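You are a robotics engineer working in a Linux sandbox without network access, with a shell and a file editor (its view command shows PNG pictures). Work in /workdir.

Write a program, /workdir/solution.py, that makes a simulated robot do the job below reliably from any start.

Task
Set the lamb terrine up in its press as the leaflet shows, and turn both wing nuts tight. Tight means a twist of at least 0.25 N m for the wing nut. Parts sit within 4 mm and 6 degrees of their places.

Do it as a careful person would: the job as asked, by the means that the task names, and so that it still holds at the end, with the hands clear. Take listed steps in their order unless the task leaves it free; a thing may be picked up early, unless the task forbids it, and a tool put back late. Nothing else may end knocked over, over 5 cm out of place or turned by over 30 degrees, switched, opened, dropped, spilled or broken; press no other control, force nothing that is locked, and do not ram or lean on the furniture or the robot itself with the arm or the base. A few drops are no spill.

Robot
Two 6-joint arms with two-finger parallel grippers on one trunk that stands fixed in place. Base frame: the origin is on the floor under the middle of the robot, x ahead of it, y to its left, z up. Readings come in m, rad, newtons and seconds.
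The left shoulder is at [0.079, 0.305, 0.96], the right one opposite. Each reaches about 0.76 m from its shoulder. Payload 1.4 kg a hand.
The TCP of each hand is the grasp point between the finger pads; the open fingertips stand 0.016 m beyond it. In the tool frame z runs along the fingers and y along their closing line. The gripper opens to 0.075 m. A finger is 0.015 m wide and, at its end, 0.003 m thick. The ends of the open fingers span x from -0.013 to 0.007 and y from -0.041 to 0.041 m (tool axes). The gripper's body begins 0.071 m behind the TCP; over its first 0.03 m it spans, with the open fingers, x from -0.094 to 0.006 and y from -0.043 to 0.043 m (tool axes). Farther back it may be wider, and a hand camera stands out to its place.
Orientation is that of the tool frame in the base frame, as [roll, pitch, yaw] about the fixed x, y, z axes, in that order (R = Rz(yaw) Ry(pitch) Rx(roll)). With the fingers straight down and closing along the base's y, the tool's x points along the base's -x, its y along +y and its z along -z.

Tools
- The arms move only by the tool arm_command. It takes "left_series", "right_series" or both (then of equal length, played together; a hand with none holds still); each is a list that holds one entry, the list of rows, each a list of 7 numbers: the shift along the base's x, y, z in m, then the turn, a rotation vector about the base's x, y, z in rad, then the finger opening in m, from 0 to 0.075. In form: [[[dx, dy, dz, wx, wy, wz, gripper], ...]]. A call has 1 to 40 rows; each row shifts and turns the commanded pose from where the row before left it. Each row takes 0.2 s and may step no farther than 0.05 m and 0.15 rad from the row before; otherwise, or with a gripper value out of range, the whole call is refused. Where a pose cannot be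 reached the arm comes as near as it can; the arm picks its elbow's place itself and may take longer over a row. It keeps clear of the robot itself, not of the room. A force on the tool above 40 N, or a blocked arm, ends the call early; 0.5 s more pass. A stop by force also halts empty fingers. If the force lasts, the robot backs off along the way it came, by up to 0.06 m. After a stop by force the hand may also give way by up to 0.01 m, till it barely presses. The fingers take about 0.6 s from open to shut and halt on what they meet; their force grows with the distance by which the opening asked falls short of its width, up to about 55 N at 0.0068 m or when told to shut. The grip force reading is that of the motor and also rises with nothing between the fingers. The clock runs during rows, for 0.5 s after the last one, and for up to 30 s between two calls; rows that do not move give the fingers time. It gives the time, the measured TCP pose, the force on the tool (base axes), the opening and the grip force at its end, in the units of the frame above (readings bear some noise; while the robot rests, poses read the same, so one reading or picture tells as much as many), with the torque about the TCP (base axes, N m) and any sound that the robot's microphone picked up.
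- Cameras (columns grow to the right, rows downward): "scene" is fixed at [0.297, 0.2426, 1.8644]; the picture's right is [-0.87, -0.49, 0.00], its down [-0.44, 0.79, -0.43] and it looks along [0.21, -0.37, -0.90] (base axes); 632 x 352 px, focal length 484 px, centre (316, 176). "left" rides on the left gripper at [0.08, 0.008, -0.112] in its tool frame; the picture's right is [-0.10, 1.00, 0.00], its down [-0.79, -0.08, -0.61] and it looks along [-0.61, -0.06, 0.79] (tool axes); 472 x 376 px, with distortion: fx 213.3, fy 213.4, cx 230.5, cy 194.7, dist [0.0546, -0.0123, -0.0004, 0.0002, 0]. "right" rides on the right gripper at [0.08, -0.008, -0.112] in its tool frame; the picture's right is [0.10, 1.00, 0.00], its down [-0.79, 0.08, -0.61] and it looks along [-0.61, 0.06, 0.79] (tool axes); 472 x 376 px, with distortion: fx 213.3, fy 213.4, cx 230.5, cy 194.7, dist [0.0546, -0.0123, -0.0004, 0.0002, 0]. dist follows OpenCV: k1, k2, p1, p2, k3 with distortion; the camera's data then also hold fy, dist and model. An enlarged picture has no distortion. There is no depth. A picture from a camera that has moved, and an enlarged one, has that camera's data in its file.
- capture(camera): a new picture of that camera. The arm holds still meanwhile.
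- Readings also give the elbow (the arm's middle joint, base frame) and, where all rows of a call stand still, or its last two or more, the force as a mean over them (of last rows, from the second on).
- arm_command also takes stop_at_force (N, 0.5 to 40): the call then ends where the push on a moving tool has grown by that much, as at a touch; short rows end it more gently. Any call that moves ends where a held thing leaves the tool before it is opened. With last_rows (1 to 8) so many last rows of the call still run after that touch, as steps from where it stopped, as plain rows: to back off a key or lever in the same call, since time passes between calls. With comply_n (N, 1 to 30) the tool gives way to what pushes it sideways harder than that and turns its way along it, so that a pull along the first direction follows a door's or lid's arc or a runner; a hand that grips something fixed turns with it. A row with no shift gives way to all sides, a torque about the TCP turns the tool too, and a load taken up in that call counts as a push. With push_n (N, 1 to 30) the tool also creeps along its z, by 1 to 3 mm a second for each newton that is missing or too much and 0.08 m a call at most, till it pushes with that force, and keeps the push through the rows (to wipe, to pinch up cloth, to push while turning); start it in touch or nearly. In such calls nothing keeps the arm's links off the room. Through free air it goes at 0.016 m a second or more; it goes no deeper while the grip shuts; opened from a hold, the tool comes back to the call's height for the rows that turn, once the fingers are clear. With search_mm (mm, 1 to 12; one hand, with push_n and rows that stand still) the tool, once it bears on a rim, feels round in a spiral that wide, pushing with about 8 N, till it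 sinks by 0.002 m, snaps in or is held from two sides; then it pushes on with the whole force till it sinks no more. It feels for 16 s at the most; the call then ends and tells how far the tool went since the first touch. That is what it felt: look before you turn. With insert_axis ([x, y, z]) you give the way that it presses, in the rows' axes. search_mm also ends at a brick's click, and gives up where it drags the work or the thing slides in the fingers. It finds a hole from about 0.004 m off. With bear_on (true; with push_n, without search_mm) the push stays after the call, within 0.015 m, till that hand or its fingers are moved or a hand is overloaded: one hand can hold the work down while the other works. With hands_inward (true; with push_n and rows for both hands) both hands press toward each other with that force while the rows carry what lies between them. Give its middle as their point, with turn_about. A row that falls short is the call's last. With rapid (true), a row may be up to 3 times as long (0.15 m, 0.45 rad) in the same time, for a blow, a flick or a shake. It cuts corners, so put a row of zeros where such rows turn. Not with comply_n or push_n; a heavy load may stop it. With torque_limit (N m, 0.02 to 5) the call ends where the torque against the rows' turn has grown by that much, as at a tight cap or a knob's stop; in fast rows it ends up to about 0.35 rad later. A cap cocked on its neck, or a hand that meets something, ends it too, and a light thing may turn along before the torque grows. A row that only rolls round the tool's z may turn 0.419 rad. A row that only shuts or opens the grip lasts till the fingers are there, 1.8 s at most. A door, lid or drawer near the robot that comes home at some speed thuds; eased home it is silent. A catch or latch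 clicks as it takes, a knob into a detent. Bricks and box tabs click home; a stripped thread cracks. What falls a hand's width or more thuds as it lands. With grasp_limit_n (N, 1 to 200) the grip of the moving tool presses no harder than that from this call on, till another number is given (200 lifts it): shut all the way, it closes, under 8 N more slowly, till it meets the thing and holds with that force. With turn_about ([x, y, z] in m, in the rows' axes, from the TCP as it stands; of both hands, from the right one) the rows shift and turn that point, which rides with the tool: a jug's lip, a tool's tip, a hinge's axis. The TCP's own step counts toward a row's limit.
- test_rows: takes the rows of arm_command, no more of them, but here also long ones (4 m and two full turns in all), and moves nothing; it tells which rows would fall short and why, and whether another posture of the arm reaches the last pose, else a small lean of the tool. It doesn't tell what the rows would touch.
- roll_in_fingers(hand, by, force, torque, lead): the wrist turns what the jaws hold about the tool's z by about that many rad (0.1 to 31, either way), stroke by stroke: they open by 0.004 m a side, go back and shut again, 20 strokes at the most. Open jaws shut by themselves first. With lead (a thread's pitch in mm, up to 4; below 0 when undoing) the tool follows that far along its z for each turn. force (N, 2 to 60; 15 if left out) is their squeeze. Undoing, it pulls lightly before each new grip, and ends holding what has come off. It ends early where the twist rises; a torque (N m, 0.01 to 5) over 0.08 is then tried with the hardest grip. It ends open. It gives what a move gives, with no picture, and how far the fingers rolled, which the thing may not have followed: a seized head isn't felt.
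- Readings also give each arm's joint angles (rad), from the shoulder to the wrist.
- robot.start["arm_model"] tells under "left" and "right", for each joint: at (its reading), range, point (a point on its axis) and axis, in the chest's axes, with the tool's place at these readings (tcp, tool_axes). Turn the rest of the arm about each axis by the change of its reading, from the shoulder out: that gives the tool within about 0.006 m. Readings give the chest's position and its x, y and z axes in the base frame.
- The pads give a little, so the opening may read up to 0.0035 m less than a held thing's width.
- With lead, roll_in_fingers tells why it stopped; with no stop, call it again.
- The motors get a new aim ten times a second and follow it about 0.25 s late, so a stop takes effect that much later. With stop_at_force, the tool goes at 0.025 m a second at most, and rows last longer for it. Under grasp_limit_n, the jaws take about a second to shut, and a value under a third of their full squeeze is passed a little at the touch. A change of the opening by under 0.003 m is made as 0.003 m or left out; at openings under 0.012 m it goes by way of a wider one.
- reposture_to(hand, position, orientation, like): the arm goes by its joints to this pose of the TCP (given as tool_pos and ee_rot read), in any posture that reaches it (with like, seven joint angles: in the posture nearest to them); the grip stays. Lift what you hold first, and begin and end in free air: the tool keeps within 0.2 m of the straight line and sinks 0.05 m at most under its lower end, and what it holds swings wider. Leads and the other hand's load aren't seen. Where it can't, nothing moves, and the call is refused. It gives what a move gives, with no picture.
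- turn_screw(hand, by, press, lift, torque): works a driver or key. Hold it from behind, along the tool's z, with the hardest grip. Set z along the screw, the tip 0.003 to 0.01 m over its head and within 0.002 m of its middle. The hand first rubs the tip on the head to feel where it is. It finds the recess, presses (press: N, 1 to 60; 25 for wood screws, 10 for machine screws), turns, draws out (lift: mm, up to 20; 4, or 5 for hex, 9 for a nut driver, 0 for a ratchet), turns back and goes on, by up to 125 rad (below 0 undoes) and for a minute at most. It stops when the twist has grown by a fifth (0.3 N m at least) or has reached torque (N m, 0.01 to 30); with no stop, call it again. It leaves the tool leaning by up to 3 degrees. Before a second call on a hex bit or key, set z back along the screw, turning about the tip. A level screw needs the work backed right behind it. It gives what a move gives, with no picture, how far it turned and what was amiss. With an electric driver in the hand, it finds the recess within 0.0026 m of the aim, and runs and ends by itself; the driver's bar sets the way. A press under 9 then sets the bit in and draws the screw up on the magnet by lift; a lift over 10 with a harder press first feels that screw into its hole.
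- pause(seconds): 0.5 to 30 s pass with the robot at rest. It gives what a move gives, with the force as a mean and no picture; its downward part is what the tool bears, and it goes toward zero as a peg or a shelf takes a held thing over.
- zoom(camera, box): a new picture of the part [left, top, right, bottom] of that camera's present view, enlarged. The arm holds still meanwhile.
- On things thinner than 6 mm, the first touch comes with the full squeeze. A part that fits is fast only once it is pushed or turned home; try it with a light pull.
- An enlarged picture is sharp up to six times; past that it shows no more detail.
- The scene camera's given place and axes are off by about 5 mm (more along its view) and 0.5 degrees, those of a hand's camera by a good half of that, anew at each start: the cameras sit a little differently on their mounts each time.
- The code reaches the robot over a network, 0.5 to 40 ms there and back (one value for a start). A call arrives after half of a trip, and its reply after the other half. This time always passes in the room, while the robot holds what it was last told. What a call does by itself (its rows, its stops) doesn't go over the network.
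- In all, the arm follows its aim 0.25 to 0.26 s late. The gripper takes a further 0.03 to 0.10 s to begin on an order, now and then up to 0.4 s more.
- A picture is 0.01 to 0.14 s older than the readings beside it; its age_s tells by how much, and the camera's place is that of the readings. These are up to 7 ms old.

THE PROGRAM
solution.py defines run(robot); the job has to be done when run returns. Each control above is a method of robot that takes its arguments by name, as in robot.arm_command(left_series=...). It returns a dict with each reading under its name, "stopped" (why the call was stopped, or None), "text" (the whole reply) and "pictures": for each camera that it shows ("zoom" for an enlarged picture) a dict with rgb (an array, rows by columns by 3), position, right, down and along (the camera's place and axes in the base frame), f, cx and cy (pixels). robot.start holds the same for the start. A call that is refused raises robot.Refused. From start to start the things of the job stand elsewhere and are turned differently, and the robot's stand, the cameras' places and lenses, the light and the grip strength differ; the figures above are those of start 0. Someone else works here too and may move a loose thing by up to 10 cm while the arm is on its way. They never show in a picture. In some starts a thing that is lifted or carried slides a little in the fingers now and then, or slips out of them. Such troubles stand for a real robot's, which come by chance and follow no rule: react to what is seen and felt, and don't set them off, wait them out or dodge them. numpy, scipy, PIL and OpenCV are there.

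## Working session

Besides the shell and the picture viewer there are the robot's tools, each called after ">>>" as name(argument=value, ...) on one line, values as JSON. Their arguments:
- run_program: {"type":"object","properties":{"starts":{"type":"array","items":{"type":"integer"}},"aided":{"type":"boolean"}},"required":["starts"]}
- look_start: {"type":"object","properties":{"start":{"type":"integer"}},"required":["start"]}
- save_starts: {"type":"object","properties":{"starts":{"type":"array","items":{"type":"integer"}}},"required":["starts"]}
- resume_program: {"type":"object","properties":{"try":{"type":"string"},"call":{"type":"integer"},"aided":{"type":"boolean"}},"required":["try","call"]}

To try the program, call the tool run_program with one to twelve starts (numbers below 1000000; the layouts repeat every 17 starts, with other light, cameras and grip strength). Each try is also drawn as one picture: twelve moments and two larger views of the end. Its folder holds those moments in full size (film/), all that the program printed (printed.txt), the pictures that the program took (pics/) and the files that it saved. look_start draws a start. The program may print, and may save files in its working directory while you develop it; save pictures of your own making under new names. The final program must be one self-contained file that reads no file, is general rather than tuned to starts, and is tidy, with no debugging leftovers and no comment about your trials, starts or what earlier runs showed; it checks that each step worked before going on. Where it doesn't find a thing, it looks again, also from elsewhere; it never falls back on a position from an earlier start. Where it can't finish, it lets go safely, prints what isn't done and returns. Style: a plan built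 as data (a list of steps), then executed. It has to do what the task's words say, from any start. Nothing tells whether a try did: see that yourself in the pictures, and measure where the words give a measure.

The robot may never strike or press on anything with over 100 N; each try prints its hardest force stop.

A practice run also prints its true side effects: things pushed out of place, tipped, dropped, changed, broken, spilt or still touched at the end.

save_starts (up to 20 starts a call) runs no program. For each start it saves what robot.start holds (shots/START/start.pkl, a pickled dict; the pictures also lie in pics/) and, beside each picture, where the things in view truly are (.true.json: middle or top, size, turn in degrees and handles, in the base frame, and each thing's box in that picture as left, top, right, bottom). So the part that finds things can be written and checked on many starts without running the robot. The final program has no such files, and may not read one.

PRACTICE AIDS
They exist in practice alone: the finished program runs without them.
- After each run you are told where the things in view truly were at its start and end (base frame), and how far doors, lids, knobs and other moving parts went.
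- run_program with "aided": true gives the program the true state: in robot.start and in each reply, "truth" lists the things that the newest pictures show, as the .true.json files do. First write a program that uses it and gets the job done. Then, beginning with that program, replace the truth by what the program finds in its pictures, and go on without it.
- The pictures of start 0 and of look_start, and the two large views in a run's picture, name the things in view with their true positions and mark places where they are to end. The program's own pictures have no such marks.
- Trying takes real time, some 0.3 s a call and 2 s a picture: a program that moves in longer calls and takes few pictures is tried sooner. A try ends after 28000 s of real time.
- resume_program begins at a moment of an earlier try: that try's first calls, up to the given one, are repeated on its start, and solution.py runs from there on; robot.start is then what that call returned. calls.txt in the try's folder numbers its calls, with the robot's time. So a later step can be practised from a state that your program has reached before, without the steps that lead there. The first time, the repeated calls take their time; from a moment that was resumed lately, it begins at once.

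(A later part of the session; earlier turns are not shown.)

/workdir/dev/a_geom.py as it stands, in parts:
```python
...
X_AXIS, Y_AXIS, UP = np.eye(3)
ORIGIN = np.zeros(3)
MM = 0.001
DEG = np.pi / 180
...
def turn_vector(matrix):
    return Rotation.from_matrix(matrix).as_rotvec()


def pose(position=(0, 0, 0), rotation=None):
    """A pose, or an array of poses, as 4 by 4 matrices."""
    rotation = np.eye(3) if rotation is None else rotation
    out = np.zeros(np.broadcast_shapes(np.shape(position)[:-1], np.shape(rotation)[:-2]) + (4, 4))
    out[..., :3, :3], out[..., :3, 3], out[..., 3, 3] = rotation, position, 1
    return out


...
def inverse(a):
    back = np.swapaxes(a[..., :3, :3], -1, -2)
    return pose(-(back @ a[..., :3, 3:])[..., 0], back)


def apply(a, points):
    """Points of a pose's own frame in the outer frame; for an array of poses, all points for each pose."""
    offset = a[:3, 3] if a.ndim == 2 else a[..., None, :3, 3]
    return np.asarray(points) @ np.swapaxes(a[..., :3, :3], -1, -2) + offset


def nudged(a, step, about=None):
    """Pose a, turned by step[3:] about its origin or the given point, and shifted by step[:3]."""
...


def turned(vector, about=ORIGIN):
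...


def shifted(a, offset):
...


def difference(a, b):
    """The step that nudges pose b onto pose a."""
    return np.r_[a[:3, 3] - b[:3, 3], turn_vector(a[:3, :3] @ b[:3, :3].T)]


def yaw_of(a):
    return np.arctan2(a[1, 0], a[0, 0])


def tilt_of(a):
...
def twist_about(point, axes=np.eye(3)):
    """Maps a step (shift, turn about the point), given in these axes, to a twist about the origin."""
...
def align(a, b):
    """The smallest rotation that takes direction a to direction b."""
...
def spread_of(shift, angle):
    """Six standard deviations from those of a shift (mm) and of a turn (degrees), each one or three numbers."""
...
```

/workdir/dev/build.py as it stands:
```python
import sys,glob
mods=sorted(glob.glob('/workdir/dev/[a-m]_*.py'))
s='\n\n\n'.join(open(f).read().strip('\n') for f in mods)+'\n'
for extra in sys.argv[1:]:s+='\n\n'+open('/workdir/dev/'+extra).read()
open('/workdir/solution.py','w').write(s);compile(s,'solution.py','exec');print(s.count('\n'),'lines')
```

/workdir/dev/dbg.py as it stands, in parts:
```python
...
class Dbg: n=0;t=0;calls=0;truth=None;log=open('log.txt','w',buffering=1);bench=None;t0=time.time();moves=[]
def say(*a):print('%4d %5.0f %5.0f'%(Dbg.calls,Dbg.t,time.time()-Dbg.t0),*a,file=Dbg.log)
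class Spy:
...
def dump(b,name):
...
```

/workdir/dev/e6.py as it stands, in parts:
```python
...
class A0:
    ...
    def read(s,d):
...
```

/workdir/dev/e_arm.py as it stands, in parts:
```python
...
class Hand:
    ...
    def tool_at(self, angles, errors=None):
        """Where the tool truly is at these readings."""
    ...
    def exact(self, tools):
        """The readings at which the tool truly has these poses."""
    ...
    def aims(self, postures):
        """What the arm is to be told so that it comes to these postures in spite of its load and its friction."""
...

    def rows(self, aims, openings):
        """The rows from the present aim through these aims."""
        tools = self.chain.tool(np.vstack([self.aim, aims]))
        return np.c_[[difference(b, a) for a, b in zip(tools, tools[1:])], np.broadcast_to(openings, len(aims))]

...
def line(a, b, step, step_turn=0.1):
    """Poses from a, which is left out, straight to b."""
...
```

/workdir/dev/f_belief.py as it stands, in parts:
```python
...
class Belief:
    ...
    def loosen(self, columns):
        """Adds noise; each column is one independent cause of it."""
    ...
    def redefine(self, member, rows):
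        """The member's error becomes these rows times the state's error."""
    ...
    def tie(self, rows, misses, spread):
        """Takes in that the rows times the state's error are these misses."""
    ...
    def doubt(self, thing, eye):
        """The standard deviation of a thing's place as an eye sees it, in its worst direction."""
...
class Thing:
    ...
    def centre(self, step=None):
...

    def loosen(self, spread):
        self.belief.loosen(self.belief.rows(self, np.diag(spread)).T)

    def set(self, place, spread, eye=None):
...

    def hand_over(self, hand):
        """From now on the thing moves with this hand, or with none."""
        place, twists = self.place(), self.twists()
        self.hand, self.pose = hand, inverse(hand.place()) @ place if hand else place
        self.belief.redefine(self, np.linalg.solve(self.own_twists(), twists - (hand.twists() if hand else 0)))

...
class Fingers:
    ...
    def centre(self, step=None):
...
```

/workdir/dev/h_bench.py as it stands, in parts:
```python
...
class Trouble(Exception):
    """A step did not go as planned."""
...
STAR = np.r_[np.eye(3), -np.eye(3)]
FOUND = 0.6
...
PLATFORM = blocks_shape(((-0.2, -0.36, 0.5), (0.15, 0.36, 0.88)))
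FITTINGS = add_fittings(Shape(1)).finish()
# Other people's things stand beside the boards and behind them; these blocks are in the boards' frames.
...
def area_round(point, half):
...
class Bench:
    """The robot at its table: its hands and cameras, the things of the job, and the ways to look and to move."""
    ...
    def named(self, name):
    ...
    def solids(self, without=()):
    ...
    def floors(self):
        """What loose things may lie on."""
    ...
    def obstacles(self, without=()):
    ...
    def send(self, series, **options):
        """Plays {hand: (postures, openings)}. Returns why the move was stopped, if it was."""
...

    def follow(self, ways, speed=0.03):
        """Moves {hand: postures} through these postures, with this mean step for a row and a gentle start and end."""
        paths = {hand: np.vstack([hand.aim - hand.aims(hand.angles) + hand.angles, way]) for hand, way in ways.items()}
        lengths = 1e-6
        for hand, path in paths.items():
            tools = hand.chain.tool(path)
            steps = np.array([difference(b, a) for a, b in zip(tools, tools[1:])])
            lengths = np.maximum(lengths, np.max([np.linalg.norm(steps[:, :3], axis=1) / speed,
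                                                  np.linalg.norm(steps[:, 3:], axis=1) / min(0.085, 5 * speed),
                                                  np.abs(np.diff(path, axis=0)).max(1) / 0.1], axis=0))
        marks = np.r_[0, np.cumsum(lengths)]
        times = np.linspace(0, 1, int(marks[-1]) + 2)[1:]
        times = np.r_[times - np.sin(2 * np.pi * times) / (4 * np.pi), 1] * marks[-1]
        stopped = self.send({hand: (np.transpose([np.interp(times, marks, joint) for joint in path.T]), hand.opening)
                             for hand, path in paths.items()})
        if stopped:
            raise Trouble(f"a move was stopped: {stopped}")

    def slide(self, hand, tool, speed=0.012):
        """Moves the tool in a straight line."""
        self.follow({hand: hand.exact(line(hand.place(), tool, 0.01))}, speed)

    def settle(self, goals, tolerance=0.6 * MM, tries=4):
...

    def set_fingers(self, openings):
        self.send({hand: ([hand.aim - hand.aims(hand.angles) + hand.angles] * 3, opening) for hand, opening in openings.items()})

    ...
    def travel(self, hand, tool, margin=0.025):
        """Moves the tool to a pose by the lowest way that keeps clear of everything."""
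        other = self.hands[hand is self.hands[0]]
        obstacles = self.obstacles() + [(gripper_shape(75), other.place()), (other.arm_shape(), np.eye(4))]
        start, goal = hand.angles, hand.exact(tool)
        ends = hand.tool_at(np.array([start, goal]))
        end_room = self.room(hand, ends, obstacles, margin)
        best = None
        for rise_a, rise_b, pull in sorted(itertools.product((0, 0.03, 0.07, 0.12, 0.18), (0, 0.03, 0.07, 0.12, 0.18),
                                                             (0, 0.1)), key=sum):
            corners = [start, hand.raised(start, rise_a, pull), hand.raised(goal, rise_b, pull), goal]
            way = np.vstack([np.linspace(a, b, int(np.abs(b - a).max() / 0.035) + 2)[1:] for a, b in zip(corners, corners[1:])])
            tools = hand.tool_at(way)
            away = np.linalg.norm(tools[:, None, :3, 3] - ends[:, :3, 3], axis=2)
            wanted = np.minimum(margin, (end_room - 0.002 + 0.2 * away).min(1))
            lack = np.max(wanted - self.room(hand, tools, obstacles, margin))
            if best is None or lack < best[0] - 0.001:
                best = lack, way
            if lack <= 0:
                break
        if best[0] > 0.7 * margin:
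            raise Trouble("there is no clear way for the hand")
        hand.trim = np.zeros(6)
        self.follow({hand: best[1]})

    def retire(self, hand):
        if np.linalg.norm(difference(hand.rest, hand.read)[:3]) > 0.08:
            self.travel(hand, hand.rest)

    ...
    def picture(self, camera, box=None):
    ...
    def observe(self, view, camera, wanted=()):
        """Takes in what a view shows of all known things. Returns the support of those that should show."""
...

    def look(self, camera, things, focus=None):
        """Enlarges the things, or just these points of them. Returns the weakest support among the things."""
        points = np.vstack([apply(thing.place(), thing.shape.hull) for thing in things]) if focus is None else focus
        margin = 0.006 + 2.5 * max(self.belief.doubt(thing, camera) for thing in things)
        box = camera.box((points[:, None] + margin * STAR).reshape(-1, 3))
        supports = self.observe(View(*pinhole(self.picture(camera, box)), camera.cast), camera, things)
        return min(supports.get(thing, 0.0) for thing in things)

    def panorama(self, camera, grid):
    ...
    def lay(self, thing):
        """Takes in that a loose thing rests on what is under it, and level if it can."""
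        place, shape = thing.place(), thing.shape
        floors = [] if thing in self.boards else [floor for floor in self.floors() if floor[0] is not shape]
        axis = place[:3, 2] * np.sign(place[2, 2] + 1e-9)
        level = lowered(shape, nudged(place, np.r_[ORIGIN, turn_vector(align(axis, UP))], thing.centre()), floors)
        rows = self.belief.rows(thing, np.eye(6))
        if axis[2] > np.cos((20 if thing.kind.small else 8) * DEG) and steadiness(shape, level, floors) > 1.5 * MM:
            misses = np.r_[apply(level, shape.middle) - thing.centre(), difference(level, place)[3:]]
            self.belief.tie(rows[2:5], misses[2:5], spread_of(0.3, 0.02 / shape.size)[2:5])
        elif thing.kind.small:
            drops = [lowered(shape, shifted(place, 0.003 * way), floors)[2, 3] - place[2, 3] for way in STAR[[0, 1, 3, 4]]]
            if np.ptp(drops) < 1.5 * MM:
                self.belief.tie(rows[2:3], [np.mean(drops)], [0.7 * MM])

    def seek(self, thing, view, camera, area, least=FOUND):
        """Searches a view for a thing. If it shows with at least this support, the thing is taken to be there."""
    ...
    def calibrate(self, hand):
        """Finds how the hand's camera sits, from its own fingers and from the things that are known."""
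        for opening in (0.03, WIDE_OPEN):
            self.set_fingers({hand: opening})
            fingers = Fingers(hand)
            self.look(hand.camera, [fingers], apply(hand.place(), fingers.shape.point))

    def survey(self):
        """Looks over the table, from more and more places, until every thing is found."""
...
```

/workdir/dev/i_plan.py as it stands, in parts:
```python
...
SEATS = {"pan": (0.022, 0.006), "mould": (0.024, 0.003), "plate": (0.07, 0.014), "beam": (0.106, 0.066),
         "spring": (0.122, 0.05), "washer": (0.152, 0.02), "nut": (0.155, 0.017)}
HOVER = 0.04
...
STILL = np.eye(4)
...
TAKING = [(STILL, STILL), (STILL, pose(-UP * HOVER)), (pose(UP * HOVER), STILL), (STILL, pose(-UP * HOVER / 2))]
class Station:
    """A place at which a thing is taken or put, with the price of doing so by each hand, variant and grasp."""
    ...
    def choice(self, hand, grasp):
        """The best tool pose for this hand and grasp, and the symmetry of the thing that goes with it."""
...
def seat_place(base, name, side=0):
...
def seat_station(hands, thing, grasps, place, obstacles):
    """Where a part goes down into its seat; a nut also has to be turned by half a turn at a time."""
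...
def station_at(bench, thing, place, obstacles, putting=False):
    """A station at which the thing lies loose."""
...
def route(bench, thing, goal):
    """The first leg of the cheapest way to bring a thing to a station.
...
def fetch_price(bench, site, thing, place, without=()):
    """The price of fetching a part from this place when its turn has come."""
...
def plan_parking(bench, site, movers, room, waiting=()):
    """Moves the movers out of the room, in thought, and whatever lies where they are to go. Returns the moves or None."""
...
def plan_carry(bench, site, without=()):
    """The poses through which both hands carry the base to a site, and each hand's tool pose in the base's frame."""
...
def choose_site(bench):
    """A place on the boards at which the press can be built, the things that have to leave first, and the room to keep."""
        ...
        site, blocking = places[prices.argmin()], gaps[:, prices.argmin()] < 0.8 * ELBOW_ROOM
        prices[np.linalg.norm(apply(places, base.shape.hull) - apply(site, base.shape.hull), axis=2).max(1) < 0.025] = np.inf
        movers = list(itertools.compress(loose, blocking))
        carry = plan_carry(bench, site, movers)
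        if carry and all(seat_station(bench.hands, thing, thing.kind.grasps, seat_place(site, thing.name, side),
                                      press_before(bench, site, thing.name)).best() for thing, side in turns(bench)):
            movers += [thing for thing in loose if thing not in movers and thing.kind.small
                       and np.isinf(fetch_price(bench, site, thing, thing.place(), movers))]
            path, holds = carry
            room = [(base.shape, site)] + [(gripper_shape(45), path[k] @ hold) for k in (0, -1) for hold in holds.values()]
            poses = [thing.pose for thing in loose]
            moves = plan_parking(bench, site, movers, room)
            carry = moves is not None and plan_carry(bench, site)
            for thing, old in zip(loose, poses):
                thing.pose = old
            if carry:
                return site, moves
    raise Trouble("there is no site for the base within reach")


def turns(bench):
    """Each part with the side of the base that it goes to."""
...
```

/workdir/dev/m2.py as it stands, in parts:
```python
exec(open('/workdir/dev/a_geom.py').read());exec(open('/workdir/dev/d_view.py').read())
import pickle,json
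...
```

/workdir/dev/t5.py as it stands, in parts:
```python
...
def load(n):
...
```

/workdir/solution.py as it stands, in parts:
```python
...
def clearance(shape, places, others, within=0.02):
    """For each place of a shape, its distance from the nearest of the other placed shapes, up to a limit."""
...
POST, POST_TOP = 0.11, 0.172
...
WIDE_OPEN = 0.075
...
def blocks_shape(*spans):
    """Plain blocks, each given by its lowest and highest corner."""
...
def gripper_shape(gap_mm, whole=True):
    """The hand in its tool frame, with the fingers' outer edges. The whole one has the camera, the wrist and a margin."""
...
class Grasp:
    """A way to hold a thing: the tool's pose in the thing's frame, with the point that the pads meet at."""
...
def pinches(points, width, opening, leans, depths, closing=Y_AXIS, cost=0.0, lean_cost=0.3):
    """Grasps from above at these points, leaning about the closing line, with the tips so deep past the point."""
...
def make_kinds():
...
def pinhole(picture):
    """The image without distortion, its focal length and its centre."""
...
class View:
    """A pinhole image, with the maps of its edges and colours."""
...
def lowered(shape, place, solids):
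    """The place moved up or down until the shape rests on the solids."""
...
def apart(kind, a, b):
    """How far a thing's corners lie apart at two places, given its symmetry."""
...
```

```bash
cd /workdir/dev; python - <<'E'
def sub(f,*pairs):
    s=open(f).read()
    for a,b in zip(pairs[::2],pairs[1::2]):
        assert s.count(a)==1,(f,a,s.count(a));s=s.replace(a,b)
    open(f,'w').write(s)
open('sub.py','w').write('''def sub(f,*pairs):
    f='/workdir/dev/'+f;s=open(f).read()
    for a,b in zip(pairs[::2],pairs[1::2]):
        assert s.count(a)==1,(f,a,s.count(a));s=s.replace(a,b)
    open(f,'w').write(s)
def cut(f,a,b,new):
    f='/workdir/dev/'+f;s=open(f).read();i=s.index(a);j=s.index(b,i+1) if b else len(s);open(f,'w').write(s[:i]+new+s[j:])
''')
sub('a_geom.py','''def difference(a, b):''','''def lifted(a, rise):
    return shifted(a, UP * rise)


def backed(tool, distance):
    return tool @ pose(-UP * distance)


def difference(a, b):''')
sub('e_arm.py','''    def rows(self, aims, openings):''','''    def told(self):
        """The posture that the present aim stands for."""
        posture = self.angles
        for _ in range(4):
            posture = posture + self.aim - self.aims(posture)
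        return posture

    def rows(self, aims, openings):''')
sub('f_belief.py','''    def loosen(self, spread):
        self.belief.loosen(self.belief.rows(self, np.diag(spread)).T)
''','''    def loosen(self, spread, about=None):
        """Allows for a chance move: a shift, and a turn about the thing's middle or another of its points."""
        lever = ORIGIN if about is None else self.pose[:3, :3] @ (about - self.shape.middle)
        self.belief.loosen(self.belief.rows(self, (twist_about(lever) * spread).T).T)
''','''    def hand_over(self, hand):''','''    def grip(self, hand, grasp):
        """The fingers have shut on the thing, and brought it midway between them and square to their pads."""
        own = inverse(hand.place()) @ self.place()
        pinch, closing = apply(own, grasp.point), own[:3, :3] @ grasp.tool[:3, 1]
        self.pose = nudged(own, np.r_[-pinch * Y_AXIS, turn_vector(align(closing, Y_AXIS))], pinch)
        self.hand, self.grasp, hand.held = hand, grasp, self
        self.belief.redefine(self, 0)
        self.loosen(spread_of((1.5, 0.3, 1.5), 4 if self.kind.small else (2, 3, 1)), grasp.point)

    def hold(self):
        """The grasp as it is now."""
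        return Grasp(inverse(self.pose), self.grasp.point, self.grasp.width, self.grasp.opening, 0.0)

    def hand_over(self, hand):''')
sub('h_bench.py','np.vstack([hand.aim - hand.aims(hand.angles) + hand.angles, way])','np.vstack([hand.told(), way])',
'([hand.aim - hand.aims(hand.angles) + hand.angles] * 3, opening)','([hand.told()] * 2, opening)',
'''            if np.ptp(drops) < 1.5 * MM:
                self.belief.tie(rows[2:3], [np.mean(drops)], [0.7 * MM])''','''            if np.ptp(drops) < 1.5 * MM or not min(drops) < 0 < max(drops):
                self.belief.tie(rows[2:3], [min(drops, key=abs)], [0.7 * MM])''',
'''    def follow(self, ways, speed=0.03):''','''    def follow(self, ways, speed=0.03, **options):''',
'''        stopped = self.send({hand: (np.transpose([np.interp(times, marks, joint) for joint in path.T]), hand.opening)
                             for hand, path in paths.items()})''','''        stopped = self.send({hand: (np.transpose([np.interp(times, marks, joint) for joint in path.T]), hand.opening)
                             for hand, path in paths.items()})''',
'''    def slide(self, hand, tool, speed=0.012):
        """Moves the tool in a straight line."""
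        self.follow({hand: hand.exact(line(hand.place(), tool, 0.01))}, speed)
''','''    def slide(self, goals, speed=0.012):
        """Moves the hands in {hand: tool} straight to their goals."""
        count = max(len(line(hand.place(), tool, 0.01)) for hand, tool in goals.items())
        starts = {hand: hand.tool_at(hand.told()) for hand in goals}
        self.follow({hand: hand.exact(np.array([nudged(start, difference(goals[hand], start) * share)
                                                for share in np.arange(1, count + 1) / count]))
                     for hand, start in starts.items()}, speed)
''','''    def set_fingers(self, openings):''','''    def bear(self, hands, load):
        """Lets hands that stand still bear this load (kg), or press down if it is below zero."""
        for hand in hands:
            hand.load = load
            hand.trim = np.zeros(6)
        self.follow({hand: [hand.angles] for hand in hands}, 0.008)

    def set_fingers(self, openings):''',
'''    def retire(self, hand):''','''    def other(self, hand):
        return self.hands[hand is self.hands[0]]

    def retire(self, hand):''','''        other = self.hands[hand is self.hands[0]]
        obstacles''','''        other = self.other(hand)
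        obstacles''',
'''    def look(self, camera, things, focus=None):
        """Enlarges the things, or just these points of them. Returns the weakest support among the things."""
        points = np.vstack([apply(thing.place(), thing.shape.hull) for thing in things]) if focus is None else focus
        margin = 0.006 + 2.5 * max(self.belief.doubt(thing, camera) for thing in things)
        box = camera.box((points[:, None] + margin * STAR).reshape(-1, 3))
        supports = self.observe(View(*pinhole(self.picture(camera, box)), camera.cast), camera, things)
        return min(supports.get(thing, 0.0) for thing in things)
''','''    def enlarge(self, camera, points, margin):
        box = camera.box((points[:, None] + margin * STAR).reshape(-1, 3))
        return View(*pinhole(self.picture(camera, box)), camera.cast)

    def look(self, camera, thing, focus=None):
        """Enlarges the thing, or these points. Returns the thing's support."""
        points = apply(thing.place(), thing.shape.hull) if focus is None else focus
        view = self.enlarge(camera, points, 0.006 + 2.5 * self.belief.doubt(thing, camera))
        return self.observe(view, camera, [thing]).get(thing, 0.0)
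''','self.look(hand.camera, [fingers], apply','self.look(hand.camera, fingers, apply')
sub('h_bench.py','def follow(self, ways, speed=0.03, **options):','def follow(self, ways, speed=0.03):')
sub('i_plan.py','''            path, holds = carry
            room = [(base.shape, site)] + [(gripper_shape(45), path[k] @ hold) for k in (0, -1) for hold in holds.values()]
            poses = [thing.pose for thing in loose]
            moves = plan_parking(bench, site, movers, room)
''','''            path, holds = carry
            room = [(base.shape, site)] + [(gripper_shape(45), path[k] @ hold) for k in (0, -1) for hold in holds.values()]
            starts = {thing: station_at(bench, thing, thing.place(), bench.obstacles(movers)) for thing in movers}
            if not all(start.best() for start in starts.values()):
                continue
            lanes = [(gripper_shape(30), start.choice(*start.best())[0]) for thing, start in starts.items()
                     if thing.kind.small and np.isinf(fetch_price(bench, site, thing, thing.place(), movers))
                     and clearance(base.shape, site[None], [(thing.shape, thing.place())])[0] > 0]
            poses = [thing.pose for thing in loose]
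            moves = plan_parking(bench, site, movers, room + lanes)
''')
E
cat > j_skills.py <<'E'
# ---------------------------------------------------------------- taking and putting

LOOKS = pinches([ORIGIN], 0, WIDE_OPEN, range(-50, 51, 10), [-0.05], lean_cost=0.15)
HEADINGS = np.array([turned(UP * yaw * DEG) for yaw in range(0, 180, 15)])
SEEN = 0.45


def visit(bench, point, earlier=()):
    """Brings a hand's camera near to a point, away from the earlier places of a camera. Returns that camera."""
    station = Station(bench.hands, None, LOOKS, pose(point), [(STILL, STILL)], bench.obstacles(), symmetries=HEADINGS)
    eyes = (station.tools @ bench.hands[0].camera.pose)[..., :3, 3]
    rays = point + (eyes - point)[..., None, :] * np.linspace(0.15, 1, 24)[:, None]
    for shape, place in bench.solids():
        station.prices += 0.6 * (shape.distance(apply(inverse(place), rays), 0.01).min(-1) < 0.006)
    for eye in earlier:
        station.prices += np.exp(-(np.linalg.norm(eyes - eye, axis=-1) / 0.12) ** 2)
    best = station.best()
    if best is None:
        raise Trouble("no camera can be brought near")
    hand = bench.hands[best[0]]
    bench.retire(bench.other(hand))
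    bench.set_fingers({hand: WIDE_OPEN})
    bench.travel(hand, station.choice(*best)[0])
    return hand.camera


def confirm(bench, thing, camera, afresh=False):
    """Looks at a loose thing, and round about if it isn't as believed. Returns its support."""
    support = bench.look(camera, thing)
    for half, wanted in ((0.02, 1.0 if afresh else FOUND), (0.11, SEEN)):
        if support < wanted:
            view = bench.enlarge(camera, thing.centre()[None], half + thing.shape.size / 2)
            if bench.seek(thing, view, camera, area_round(thing.centre(), half), max(FOUND, support + 0.03)):
                support = bench.look(camera, thing)
    return support


def inspect(bench, thing):
    """Looks closely at a loose thing, from other sides if need be."""
    eyes = []
    for _ in range(3):
        camera = visit(bench, thing.centre(), eyes)
        eyes.append(camera.place()[:3, 3])
        if confirm(bench, thing, camera, True) >= FOUND:
            bench.lay(thing)
            return
    thing.pose = None
    raise Trouble(f"the {thing.name} isn't where it was")


def watch(bench, thing, places=()):
    """Looks at a held thing together with the places that it is to go to, end by end if it is long."""
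    hand, hull = thing.hand, thing.shape.hull
    if abs(hand.gap - thing.grasp.width) > 0.004:
        raise Trouble(f"the {thing.name} has left the fingers")
    ends = [hull] if thing.kind.small else [np.r_[hull[side * hull[:, 0] > 0], [(side * 0.7 * hull[:, 0].max(), 0, 0)]]
                                            for side in (1, -1)]
    for shift, angle in ((0.3, 0.7), (5, 12)):
        thing.loosen(spread_of((shift, 0.1, shift), angle * np.array([0.3, 1, 0.3])), thing.grasp.point)
        supports = [] if thing.kind.small or shift < 1 and places else [bench.look(hand.camera, thing)]
        supports += [bench.look(hand.camera, thing, np.vstack([apply(place, end) for place in (thing.place(), *places)]))
                     for end in ends if places or thing.kind.small]
        if np.mean(supports) >= SEEN:
            return
    raise Trouble(f"the {thing.name} doesn't show in the fingers")


def take(bench, thing, goal):
    """Picks a thing up so that it can go on toward the goal. Returns the next station on its way."""
    for _ in range(4):
        hand, grasp, tool, symmetry, onward = route(bench, thing, goal)
        planned = thing.pose = thing.pose @ symmetry
        hold = inverse(planned) @ tool
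        bench.retire(bench.other(hand))
        bench.set_fingers({hand: grasp.opening})
        bench.travel(hand, backed(tool, HOVER))
        if confirm(bench, thing, hand.camera) < SEEN:
            raise Trouble(f"the {thing.name} isn't where it was")
        same = [Grasp(hold, grasp.point, grasp.width, grasp.opening, 0.0)]
        if np.linalg.norm(difference(thing.place(), planned) * [1, 1, 1, 0.04, 0.04, 0.04]) < 0.012 and Station(
                [hand], None, same, thing.place(), TAKING, bench.obstacles([thing]), symmetries=STILL[None]).best():
            break
    else:
        raise Trouble(f"no grasp on the {thing.name} stays free")
    for distance in (0.016, 0):
        bench.slide({hand: backed(thing.place() @ hold, distance)})
        bench.look(hand.camera, thing, None if thing.kind.small else apply(thing.place(), grasp.point + 0.05 * STAR))
        bench.settle({hand: backed(thing.place() @ hold, distance)}, (0.6 if thing.kind.small else 1.2) * MM + distance / 20)
    on_post = clearance(thing.shape, thing.place()[None], [(POSTS, bench.base.place())])[0] < 0
    rise = HOVER if not on_post else bench.base.pose[2, 3] + POST_TOP + 0.025 - thing.centre()[2]
    bench.set_fingers({hand: 0})
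    if not -0.0035 < hand.gap - grasp.width < 0.002 or hand.gap < 0.0004:
        thing.loosen(spread_of(4, 10))
        raise Trouble(f"the fingers missed the {thing.name}")
    thing.grip(hand, grasp)
    hand.load = thing.kind.mass
    bench.slide({hand: lifted(hand.place(), rise)}, 0.008)
    watch(bench, thing)
    return onward


def let_go(bench, hand):
    """Opens the fingers and draws them back."""
    thing, tool = hand.held, hand.place()
    bench.set_fingers({hand: thing.grasp.opening})
    thing.hand_over(None)
    hand.held, hand.load = None, 0.0
    thing.loosen(spread_of(1.5, 6 if thing.kind.small else 2))
    bench.slide({hand: backed(tool, HOVER)})


def set_down(bench, thing, spot):
    """Puts the held thing down at a free place."""
    hand, kind = thing.hand, thing.kind
    station = Station([hand], kind, [thing.hold()], spot, TAKING, bench.obstacles(), kind.skews,
                      kind.rocks if spot[2, 2] > 0.9 else ())
    if not station.best():
        raise Trouble(f"the {thing.name} can't be put down as it is held")
    tool, symmetry = station.choice(0, 0)
    place = tool @ thing.pose

    def goal(rise):
        return {hand: lifted(lowered(thing.shape, place, bench.floors()), rise) @ inverse(thing.pose)}

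    bench.travel(hand, goal(HOVER)[hand])
    bench.settle(goal(HOVER), 3 * MM, 2)
    watch(bench, thing)
    bench.slide(goal(0.006))
    bench.settle(goal(0.006), 1.5 * MM, 2)
    bench.slide(goal(-0.002), 0.003)
    bench.bear([hand], -0.1)
    let_go(bench, hand)
    thing.pose = shifted(spot @ symmetry, (thing.centre() - apply(spot, thing.shape.middle)) * [1, 1, 0])
    if confirm(bench, thing, hand.camera) < SEEN:
        raise Trouble(f"the {thing.name} didn't stay where it was put")
    bench.lay(thing)


def fetch(bench, thing, goal):
    """Takes a thing, with set-downs if need be, so that it can be put at the station that goal() gives."""
    if thing.kind.small:
        inspect(bench, thing)
    for _ in range(5):
        station = goal()
        onward = take(bench, thing, station)
        if onward is station:
            return
        set_down(bench, thing, onward.place)
    raise Trouble(f"the {thing.name} can't be got into the right grasp")


def park(bench, thing, spot):
    fetch(bench, thing, lambda: station_at(bench, thing, spot, bench.obstacles([thing]), True))
    set_down(bench, thing, spot)


def carry_base(bench, site):
    """Both hands take the base by its posts and carry it to the site."""
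    base, carry = bench.base, plan_carry(bench, site)
    if carry is None:
        raise Trouble("the base can't be carried")
    path, holds = carry

    def tools(place, distance=0.0):
        return {hand: backed(place @ hold, distance) for hand, hold in holds.items()}

    def look_at_posts():
        for hand in holds:
            bench.look(hand.camera, base, hand.place()[:3, 3] + 0.07 * STAR)

    bench.set_fingers(dict.fromkeys(holds, 0.045))
    for hand in holds:
        bench.travel(hand, tools(base.place(), HOVER)[hand])
        if confirm(bench, base, hand.camera) < SEEN or apart(base.kind, base.place(), path[0]) > 0.015:
            raise Trouble("the base isn't where it was")
    bench.slide(tools(base.place()))
    look_at_posts()
    bench.settle(tools(base.place()), 1.2 * MM)
    bench.set_fingers(dict.fromkeys(holds, 0))
    if any(abs(hand.gap - 0.007) > 0.003 for hand in holds):
        raise Trouble("the fingers missed a post")
    holds = {hand: inverse(base.place()) @ hand.place() for hand in holds}
    stops = [lifted(base.place(), 0.02), *path[1:-2:3], path[-2], lifted(path[-1], 0.015)]
    base.hand_over(bench.hands[0])
    for hand in holds:
        hand.held, hand.load = base, base.kind.mass / 2
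    for stop in stops:
        bench.slide(tools(stop), 0.01)
        bench.settle(tools(stop), 4 * MM, 2)
    base.loosen(spread_of(4, 3))
    look_at_posts()
    holds = {hand: inverse(base.place()) @ hand.place() for hand in holds}
    bench.settle(tools(stops[-1]), 2 * MM, 3)
    bench.slide(tools(lifted(path[-1], -0.003)), 0.004)
    bench.bear(bench.hands, 0.0)
    bench.set_fingers(dict.fromkeys(holds, 0.045))
    base.hand_over(None)
    base.loosen(spread_of(3, 2))
    for hand in holds:
        hand.held = None
    bench.slide({hand: backed(hand.place(), HOVER) for hand in holds})
    for hand in holds:
        bench.look(hand.camera, base)
    bench.lay(base)
    look_at_posts()


# ---------------------------------------------------------------- building the press

PITCH = 1.25 * MM
TIGHT = 0.45


def seat_of(bench, thing, side):
    """Where a part belongs, given where the part under it has come to sit."""
    under = {"mould": "pan", "plate": "mould"}.get(thing.name)
    if under is None:
        return seat_place(bench.base.place(), thing.name, side)
    return lifted(bench.named(under)[0].place(), SEATS[thing.name][0] - SEATS[under][0])


def misfit(bench, thing, side):
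    """How far a part is from its seat: sideways, upward, and by the tilt and turn at its ends."""
    seat = seat_of(bench, thing, side)
    place = min(thing.place() @ thing.kind.symmetries, key=lambda place: np.linalg.norm(difference(place, seat)[3:]))
    offsets = apply(place, thing.shape.hull) - apply(seat, thing.shape.hull)
    middle = thing.centre() - apply(seat, thing.shape.middle)
    if thing.kind.small:
        return np.linalg.norm(middle[:2]), middle[2] + thing.shape.high[0] * np.sin(tilt_of(place))
    return np.linalg.norm(offsets[:, :2], axis=1).max(), offsets[:, 2].max()


def rub(bench, hand, radius, twist):
    """Moves the tool once round a small level circle, twisting it to and fro about the held thing."""
    tool, middle = hand.tool_at(hand.told()), hand.held.centre()
    angles = np.linspace(0, 2.5 * np.pi, 15)
    steps = [(radius * np.cos(a), radius * np.sin(a), 0, 0, 0, twist * np.sin(2 * a)) for a in angles] + [np.zeros(6)]
    bench.follow({hand: hand.exact(np.array([nudged(tool, np.array(step), middle) for step in steps]))}, 0.003)


def line_up(bench, thing, side):
    """Brings the held part over its seat. Returns a function that gives the tool's goal for a height over the seat."""
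    hand, entry = thing.hand, SEATS[thing.name][1]
    station = seat_station([hand], thing, [thing.hold()], seat_of(bench, thing, side), bench.obstacles())
    if not station.best():
        raise Trouble(f"the {thing.name} can't be put in as it is held")
    symmetry = station.choice(0, 0)[1]

    def goal(rise):
        return {hand: lifted(seat_of(bench, thing, side) @ symmetry, rise) @ inverse(thing.pose)}

    bench.travel(hand, goal(entry + 0.025)[hand])
    bench.settle(goal(entry + 0.025), 3 * MM, 2)
    bench.look(hand.camera, bench.base)
    return goal


def aim_in(bench, thing, side, goal):
    """Lowers the held part until it is just over its guides, looking and correcting on the way."""
    entry = SEATS[thing.name][1]
    for rise, tolerance in ((0.012, 1.5 * MM), (0.005, 0.8 * MM), (0.003, 0.45 * MM)):
        bench.slide(goal(entry + rise), 0.005)
        if rise > 0.004:
            watch(bench, thing, [goal(entry - 0.006)[thing.hand] @ thing.pose])
        bench.settle(goal(entry + rise), tolerance, 4)


def insert(bench, thing, side):
    """Lowers the held part into its seat and lets it go there."""
    hand, entry = thing.hand, SEATS[thing.name][1]
    goal = line_up(bench, thing, side)

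    def inside():
        return misfit(bench, thing, side)[1] < max(entry - 0.004, 0.0015)

    for _ in range(4):
        aim_in(bench, thing, side, goal)
        bench.slide(goal(max(entry - 0.007, -0.002)), 0.002)
        for radius in (0.002, 0.0035, 0.005):
            if inside():
                break
            bench.bear([hand], -0.2)
            rub(bench, hand, radius, 0 if thing.kind.small else 8 * radius)
        watch(bench, thing, [thing.place()])
        if inside():
            break
        hand.load = thing.kind.mass
    else:
        raise Trouble(f"the {thing.name} doesn't go in")
    if entry > 0.01:
        bench.slide(goal(0.0), 0.004)
    bench.bear([hand], -0.15)
    let_go(bench, hand)
    bench.look(hand.camera, thing)
    thing.seat = (side,)


def put_in(bench, name, side):
    """Fetches a part and puts it into the press."""
    seat = seat_place(bench.base.place(), name, side)
    thing = min((thing for thing in bench.named(name) if not thing.seat),
                key=lambda thing: side * (seat[:3, 0] @ (seat[:3, 3] - thing.centre())))
    fetch(bench, thing, lambda: seat_station(bench.hands, thing, thing.kind.grasps, seat_of(bench, thing, side),
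                                             bench.obstacles([thing])))
    (start_nut if name == "nut" else insert)(bench, thing, side)


def start_nut(bench, nut, side):
    goal = line_up(bench, nut, side)
    aim_in(bench, nut, side, goal)
    raise SystemExit
E
python - <<'E'
import sys;sys.path.insert(0,'/workdir/dev')
from sub import *
sub('h_bench.py','FITTINGS = add','POSTS = blocks_shape(*[((x - 0.004, -0.004, 0.03), (x + 0.004, 0.004, POST_TOP)) for x in (POST, -POST)])\nFITTINGS = add')
sub('j_skills.py','''        starts''' if 0 else 'TIGHT = 0.45','TIGHT = 0.45')
sub('h_bench.py','''        starts = {hand: hand.tool_at(hand.told()) for hand in goals}
        self.follow({hand: hand.exact(np.array([nudged(start, difference(goals[hand], start) * share)
                                                for share in np.arange(1, count + 1) / count]))
                     for hand, start in starts.items()}, speed)
''','''        starts = {hand: hand.tool_at(hand.told()) for hand in goals}
        self.follow({hand: hand.exact(np.array([nudged(start, difference(goals[hand], start) * share)
                                                for share in np.arange(1, count + 1) / count]))
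                     for hand, start in starts.items()}, speed)
''')
E
cat >> dbg.py <<'E'
import io
class _P(pickle.Pickler):
    def persistent_id(s,o):
        if isinstance(o,type) and globals().get(o.__name__) is o and o.__module__==Bench.__module__:return ('c',o.__name__)
        if isinstance(o,Spy):return ('r',0)
        for t in Dbg.bench.things:
            if o is t.kind:return ('k',t.name)
            if o is t.shape:return ('s',t.name)
def save_state(b,step,extra=None):
    Dbg.bench=b;f=open('state%02d.pkl'%step,'wb');_P(f).dump((b,step,Dbg.calls,Dbg.n,extra));f.close();say('STATE',step,'call',Dbg.calls)
    pickle.dump(Dbg.moves,open('moves.pkl','wb'))
def load_state(path,spy):
    kinds=make_kinds()
    class U(pickle.Unpickler):
        def persistent_load(s,p):return {'c':lambda:globals()[p[1]],'r':lambda:spy,'k':lambda:kinds[p[1]],'s':lambda:kinds[p[1]].shape}[p[0]]()
    b,step,Dbg.calls,Dbg.n,extra=U(open(path,'rb')).load();Dbg.bench=b;return b,step,extra
def brief(a):
    if isinstance(a,Thing):return a.name
    if isinstance(a,Hand):return a.name
    if isinstance(a,np.ndarray) and a.shape==(4,4):return '[%.0f %.0f %.0f t%.0f y%.0f]'%(*a[:3,3]*1e3,tilt_of(a)/DEG,yaw_of(a)/DEG)
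    if isinstance(a,(int,str)):return str(a)
    if isinstance(a,float):return '%.4g'%a
    return ''
def traced(name):
    f=globals()[name]
    def g(*a,**k):
        say(name,*filter(None,map(brief,a)));r=f(*a,**k)
        if name=='route':say('   ->',r[0].name,'lean %.0f'%np.degrees(np.arccos(-r[2][2,2])),'w%.0f'%(r[1].width*1e3),brief(r[2]),'to',brief(r[4].place))
        if name=='misfit':say('   -> %.1f %.1f'%(r[0]*1e3,r[1]*1e3))
        return r
    globals()[name]=g
for _n in 'route inspect take set_down let_go carry_base line_up aim_in insert rub park'.split():traced(_n)
_misfit=misfit
def misfit(b,t,side):
    r=_misfit(b,t,side);say('  misfit',t.name,'%.1f %.1f'%(r[0]*1e3,r[1]*1e3));return r
_settle=Bench.settle
def settle(self,goals,*a,**k):
    e=lambda:' '.join('%.1f %.1f %.1f a%.1f'%(*-difference(t,h.place())[:3]*1e3,np.linalg.norm(difference(t,h.place())[3:])/DEG) for h,t in goals.items())
    e0=e();n=Dbg.calls;_settle(self,goals,*a,**k);say('  settle',e0,'> %dx >'%(Dbg.calls-n),e())
Bench.settle=settle
_sf=Bench.set_fingers
def set_fingers(self,o):
    _sf(self,o)
    if 0 in o.values():say('  shut',[round(h.gap*1e3,1) for h in o])
Bench.set_fingers=set_fingers
E
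cat > r2.py <<'E'
RESUME=None
def run(robot):
    spy=Spy(robot)
    try:
        if RESUME:b,k0,(site,moves)=load_state(RESUME,spy)
        else:
            b=Bench(spy);b.survey();site,moves=choose_site(b);k0=0;say('site',brief(site),[(t.name,brief(p)) for t,p in moves])
        steps=[(park,t,p) for t,p in moves]+[(carry_base,site)]+[(put_in,t.name,s) for t,s in turns(b)]
        for k,(f,*a) in list(enumerate(steps))[k0:]:
            save_state(b,k,(site,moves));f(b,*a)
            if f is put_in:misfit(b,[t for t in b.named(a[0]) if t.seat==(a[1],)][0],a[1])
    except BaseException as e:
        say('END',traceback.format_exc()[-700:] if not isinstance(e,(Trouble,SystemExit)) else repr(e));save_state(Dbg.bench,99,(None,None))
E
python build.py dbg.py r2.py; cd ..; python -c "
import importlib.util,os
os.chdir('/tmp');s=importlib.util.spec_from_file_location('solution','/workdir/solution.py');m=importlib.util.module_from_spec(s);s.loader.exec_module(m)"; python -m pyflakes solution.py 2>&1 | head
```

```text
2263 lines
python3.13: No module named pyflakes
```

```bash
cd /workdir/dev; python - <<'E'
from sub import *
sub('j_skills.py','''        if inside():
            break
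        hand.load = thing.kind.mass
''','''        hand.load = thing.kind.mass
        if inside():
            break
''')
E
python build.py dbg.py r2.py
```

```text
2263 lines
```

>>> run_program(starts=[12,1,3,7], aided=true)

```text
start 12: the program ran to its end; ended at 356 s after 231 calls; force stops 0; side effects: press tray is still touched; picture: runs/010_start12/film.png
truly, at the start (base frame, m): press base middle [0.582, 0.051, 0.816], turned 94.0 degrees; drip pan middle [0.42, 0.215, 0.748], turned -90.0 degrees; terrine mould middle [0.305, 0.22, 0.77], turned -90.0 degrees; pressing plate middle [0.365, 0.073, 0.758], turned 0.0 degrees; press beam middle [0.433, -0.125, 0.748], turned -90.0 degrees; press spring middle [0.422, 0.023, 0.745], turned 95.0 degrees; thick washer middle [0.365, -0.16, 0.749], turned 90.0 degrees; press spring middle [0.367, -0.016, 0.755], turned -99.0 degrees; thick washer middle [0.365, -0.22, 0.749], turned 90.0 degrees; wing nut middle [0.293, -0.1, 0.748], turned 151.0 degrees; wing nut middle [0.309, -0.243, 0.748], turned 124.0 degrees; spout cap middle [0.292, 0.46, 0.748], turned 90.0 degrees; shaker lid middle [0.377, 0.468, 0.766], turned 90.0 degrees; mixing wheel middle [0.292, 0.375, 0.754], turned 90.0 degrees; press parts board middle [0.365, -0.125, 0.743], turned -90.0 degrees; drying board middle [0.337, 0.42, 0.739], turned -90.0 degrees
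truly, at the end (base frame, m): press base middle [0.281, 0.164, 0.824], turned 92.0 degrees; drip pan middle [0.283, 0.178, 0.776], turned -88.0 degrees; terrine mould middle [0.563, 0.279, 0.76], turned 4.0 degrees; pressing plate middle [0.504, -0.169, 0.748], turned 92.0 degrees; press beam middle [0.433, -0.125, 0.748], turned -90.0 degrees; press spring middle [0.422, 0.023, 0.745], turned 95.0 degrees; thick washer middle [0.365, -0.16, 0.749], turned 90.0 degrees; press spring middle [0.367, -0.016, 0.755], turned -99.0 degrees; thick washer middle [0.365, -0.22, 0.749], turned 90.0 degrees; wing nut middle [0.293, -0.1, 0.748], turned 151.0 degrees; wing nut middle [0.309, -0.243, 0.748], turned 124.0 degrees; mould board middle [0.365, 0.175, 0.735], turned -90.0 degrees; mixing wheel middle [0.292, 0.375, 0.754], turned 90.0 degrees; sealing ring middle [0.377, 0.375, 0.75], turned 90.0 degrees; drying board middle [0.337, 0.42, 0.739], turned -90.0 degrees; spout cap middle [0.292, 0.46, 0.748], turned 90.0 degrees

start 1: the program ran to its end; ended at 173 s after 90 calls; force stops 0; side effects: press base is still touched; picture: runs/010_start1/film.png
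truly, at the start (base frame, m): press base middle [0.621, -0.027, 0.816], turned -89.0 degrees; drip pan middle [0.464, 0.121, 0.748], turned -89.0 degrees; terrine mould middle [0.349, 0.123, 0.77], turned -89.0 degrees; pressing plate middle [0.412, -0.022, 0.758], turned 1.0 degrees; press beam middle [0.48, -0.223, 0.748], turned -91.0 degrees; press spring middle [0.423, -0.171, 0.755], turned -92.0 degrees; thick washer middle [0.411, -0.256, 0.749], turned 89.0 degrees; press spring middle [0.505, -0.002, 0.755], turned 96.0 degrees; thick washer middle [0.41, -0.316, 0.749], turned 89.0 degrees; wing nut middle [0.359, -0.216, 0.748], turned -142.0 degrees; wing nut middle [0.399, -0.354, 0.748], turned 10.0 degrees; spout cap middle [0.342, 0.36, 0.748], turned 90.0 degrees; shaker lid middle [0.427, 0.368, 0.766], turned 90.0 degrees; press parts board middle [0.412, -0.222, 0.743], turned -91.0 degrees; mixing wheel middle [0.342, 0.275, 0.754], turned 90.0 degrees; drying board middle [0.387, 0.32, 0.739], turned -90.0 degrees
truly, at the end (base frame, m): press base middle [0.577, -0.029, 0.821], turned -88.0 degrees; drip pan middle [0.456, 0.122, 0.748], turned -91.0 degrees; terrine mould middle [0.547, -0.288, 0.76], turned -91.0 degrees; pressing plate middle [0.606, 0.153, 0.748], turned -1.0 degrees; press beam middle [0.48, -0.223, 0.748], turned -91.0 degrees; press spring middle [0.423, -0.171, 0.755], turned -92.0 degrees; thick washer middle [0.411, -0.256, 0.749], turned 89.0 degrees; press spring middle [0.495, -0.003, 0.755], turned 91.0 degrees; thick washer middle [0.41, -0.316, 0.749], turned 89.0 degrees; wing nut middle [0.359, -0.216, 0.748], turned -142.0 degrees; wing nut middle [0.399, -0.354, 0.748], turned 10.0 degrees; mould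 board middle [0.41, 0.08, 0.735], turned -89.0 degrees; shaker beaker middle [0.53, 0.27, 0.796], turned -90.0 degrees; press parts board middle [0.412, -0.222, 0.743], turned -91.0 degrees; terrine press leaflet middle [0.84, -0.23, 0.863], turned -95.0 degrees; sealing ring middle [0.427, 0.275, 0.75], turned 90.0 degrees

start 3: the program ran to its end; ended at 205 s after 121 calls; force stops 0; side effects: none; picture: runs/010_start3/film.png
truly, at the start (base frame, m): press base middle [0.571, -0.006, 0.816], turned -86.0 degrees; drip pan middle [0.414, 0.216, 0.748], turned -91.0 degrees; terrine mould middle [0.299, 0.223, 0.77], turned -91.0 degrees; pressing plate middle [0.356, 0.075, 0.758], turned -1.0 degrees; press beam middle [0.433, -0.125, 0.748], turned -90.0 degrees; press spring middle [0.46, 0.086, 0.755], turned -121.0 degrees; thick washer middle [0.365, -0.16, 0.749], turned 90.0 degrees; press spring middle [0.349, -0.064, 0.755], turned 33.0 degrees; thick washer middle [0.365, -0.22, 0.749], turned 90.0 degrees; wing nut middle [0.244, 0.002, 0.74], turned 90.0 degrees; wing nut middle [0.315, -0.008, 0.748], turned -50.0 degrees; press parts board middle [0.365, -0.125, 0.743], turned -90.0 degrees; mould board middle [0.358, 0.177, 0.735], turned -91.0 degrees; wooden tray middle [0.41, -0.405, 0.747], turned -90.0 degrees; tea towel middle [0.388, -0.429, 0.759], its own corners [[0.537, -0.384, 0.737], [0.4, -0.407, 0.737], [0.268, -0.503, 0.748], [0.359, -0.442, 0.788]], 19% lying open; mixing wheel middle [0.292, 0.375, 0.754], turned 90.0 degrees
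truly, at the end (base frame, m): press base middle [0.257, 0.179, 0.837], turned -88.0 degrees; drip pan middle [0.392, 0.211, 0.748], turned -91.0 degrees; terrine mould middle [0.281, -0.171, 0.77], turned -89.0 degrees; pressing plate middle [0.373, 0.065, 0.758], turned -1.0 degrees; press beam middle [0.433, -0.125, 0.748], turned -90.0 degrees; press spring middle [0.461, 0.086, 0.755], turned -121.0 degrees; thick washer middle [0.365, -0.16, 0.749], turned 90.0 degrees; press spring middle [0.349, -0.064, 0.755], turned 33.0 degrees; thick washer middle [0.365, -0.22, 0.749], turned 90.0 degrees; wing nut middle [0.244, 0.002, 0.74], turned 90.0 degrees; wing nut middle [0.315, -0.008, 0.748], turned -50.0 degrees; mould board middle [0.358, 0.176, 0.735], turned -91.0 degrees; sealing ring middle [0.377, 0.375, 0.75], turned 90.0 degrees; mixing wheel middle [0.292, 0.375, 0.754], turned 90.0 degrees; shaker beaker middle [0.48, 0.37, 0.796], turned -90.0 degrees; drying board middle [0.337, 0.42, 0.739], turned -90.0 degrees

start 7: the program ran to its end; ended at 147 s after 85 calls; force stops 0; side effects: press base is still touched; picture: runs/010_start7/film.png
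truly, at the start (base frame, m): press base middle [0.684, 0.059, 0.816], turned -88.0 degrees; drip pan middle [0.52, 0.215, 0.748], turned -90.0 degrees; terrine mould middle [0.405, 0.22, 0.77], turned -90.0 degrees; pressing plate middle [0.465, 0.073, 0.758], turned 0.0 degrees; press beam middle [0.533, -0.125, 0.748], turned -90.0 degrees; press spring middle [0.582, 0.023, 0.745], turned 1.0 degrees; thick washer middle [0.465, -0.16, 0.749], turned 90.0 degrees; press spring middle [0.486, -0.035, 0.755], turned 49.0 degrees; thick washer middle [0.465, -0.22, 0.749], turned 90.0 degrees; wing nut middle [0.578, -0.17, 0.738], turned 91.0 degrees; wing nut middle [0.393, -0.032, 0.748], turned -13.0 degrees; spout cap middle [0.392, 0.46, 0.748], turned 90.0 degrees; mixing wheel middle [0.392, 0.375, 0.754], turned 90.0 degrees; drying board middle [0.437, 0.42, 0.739], turned -90.0 degrees; shaker lid middle [0.477, 0.468, 0.766], turned 90.0 degrees; sealing ring middle [0.477, 0.375, 0.75], turned 90.0 degrees
truly, at the end (base frame, m): press base middle [0.675, 0.059, 0.816], turned -88.0 degrees; drip pan middle [0.52, 0.215, 0.748], turned -90.0 degrees; terrine mould middle [0.375, 0.25, 0.77], turned -90.0 degrees; pressing plate middle [0.536, 0.087, 0.758], turned 0.0 degrees; press beam middle [0.533, -0.125, 0.748], turned -90.0 degrees; press spring middle [0.582, 0.023, 0.745], turned 1.0 degrees; press spring middle [0.486, -0.035, 0.755], turned 49.0 degrees; thick washer middle [0.465, -0.22, 0.749], turned 90.0 degrees; wing nut middle [0.578, -0.17, 0.738], turned 91.0 degrees; wing nut middle [0.393, -0.032, 0.748], turned -13.0 degrees; shaker beaker middle [0.58, 0.37, 0.796], turned -90.0 degrees; mould board middle [0.465, 0.175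, 0.735], turned -90.0 degrees; terrine press leaflet middle [0.931, -0.08, 0.863], turned -84.0 degrees; press parts board middle [0.465, -0.125, 0.743], turned -90.0 degrees; gravy shaker leaflet middle [0.894, 0.37, 0.863], turned -90.0 degrees; sealing ring middle [0.477, 0.375, 0.75], turned 90.0 degrees
```

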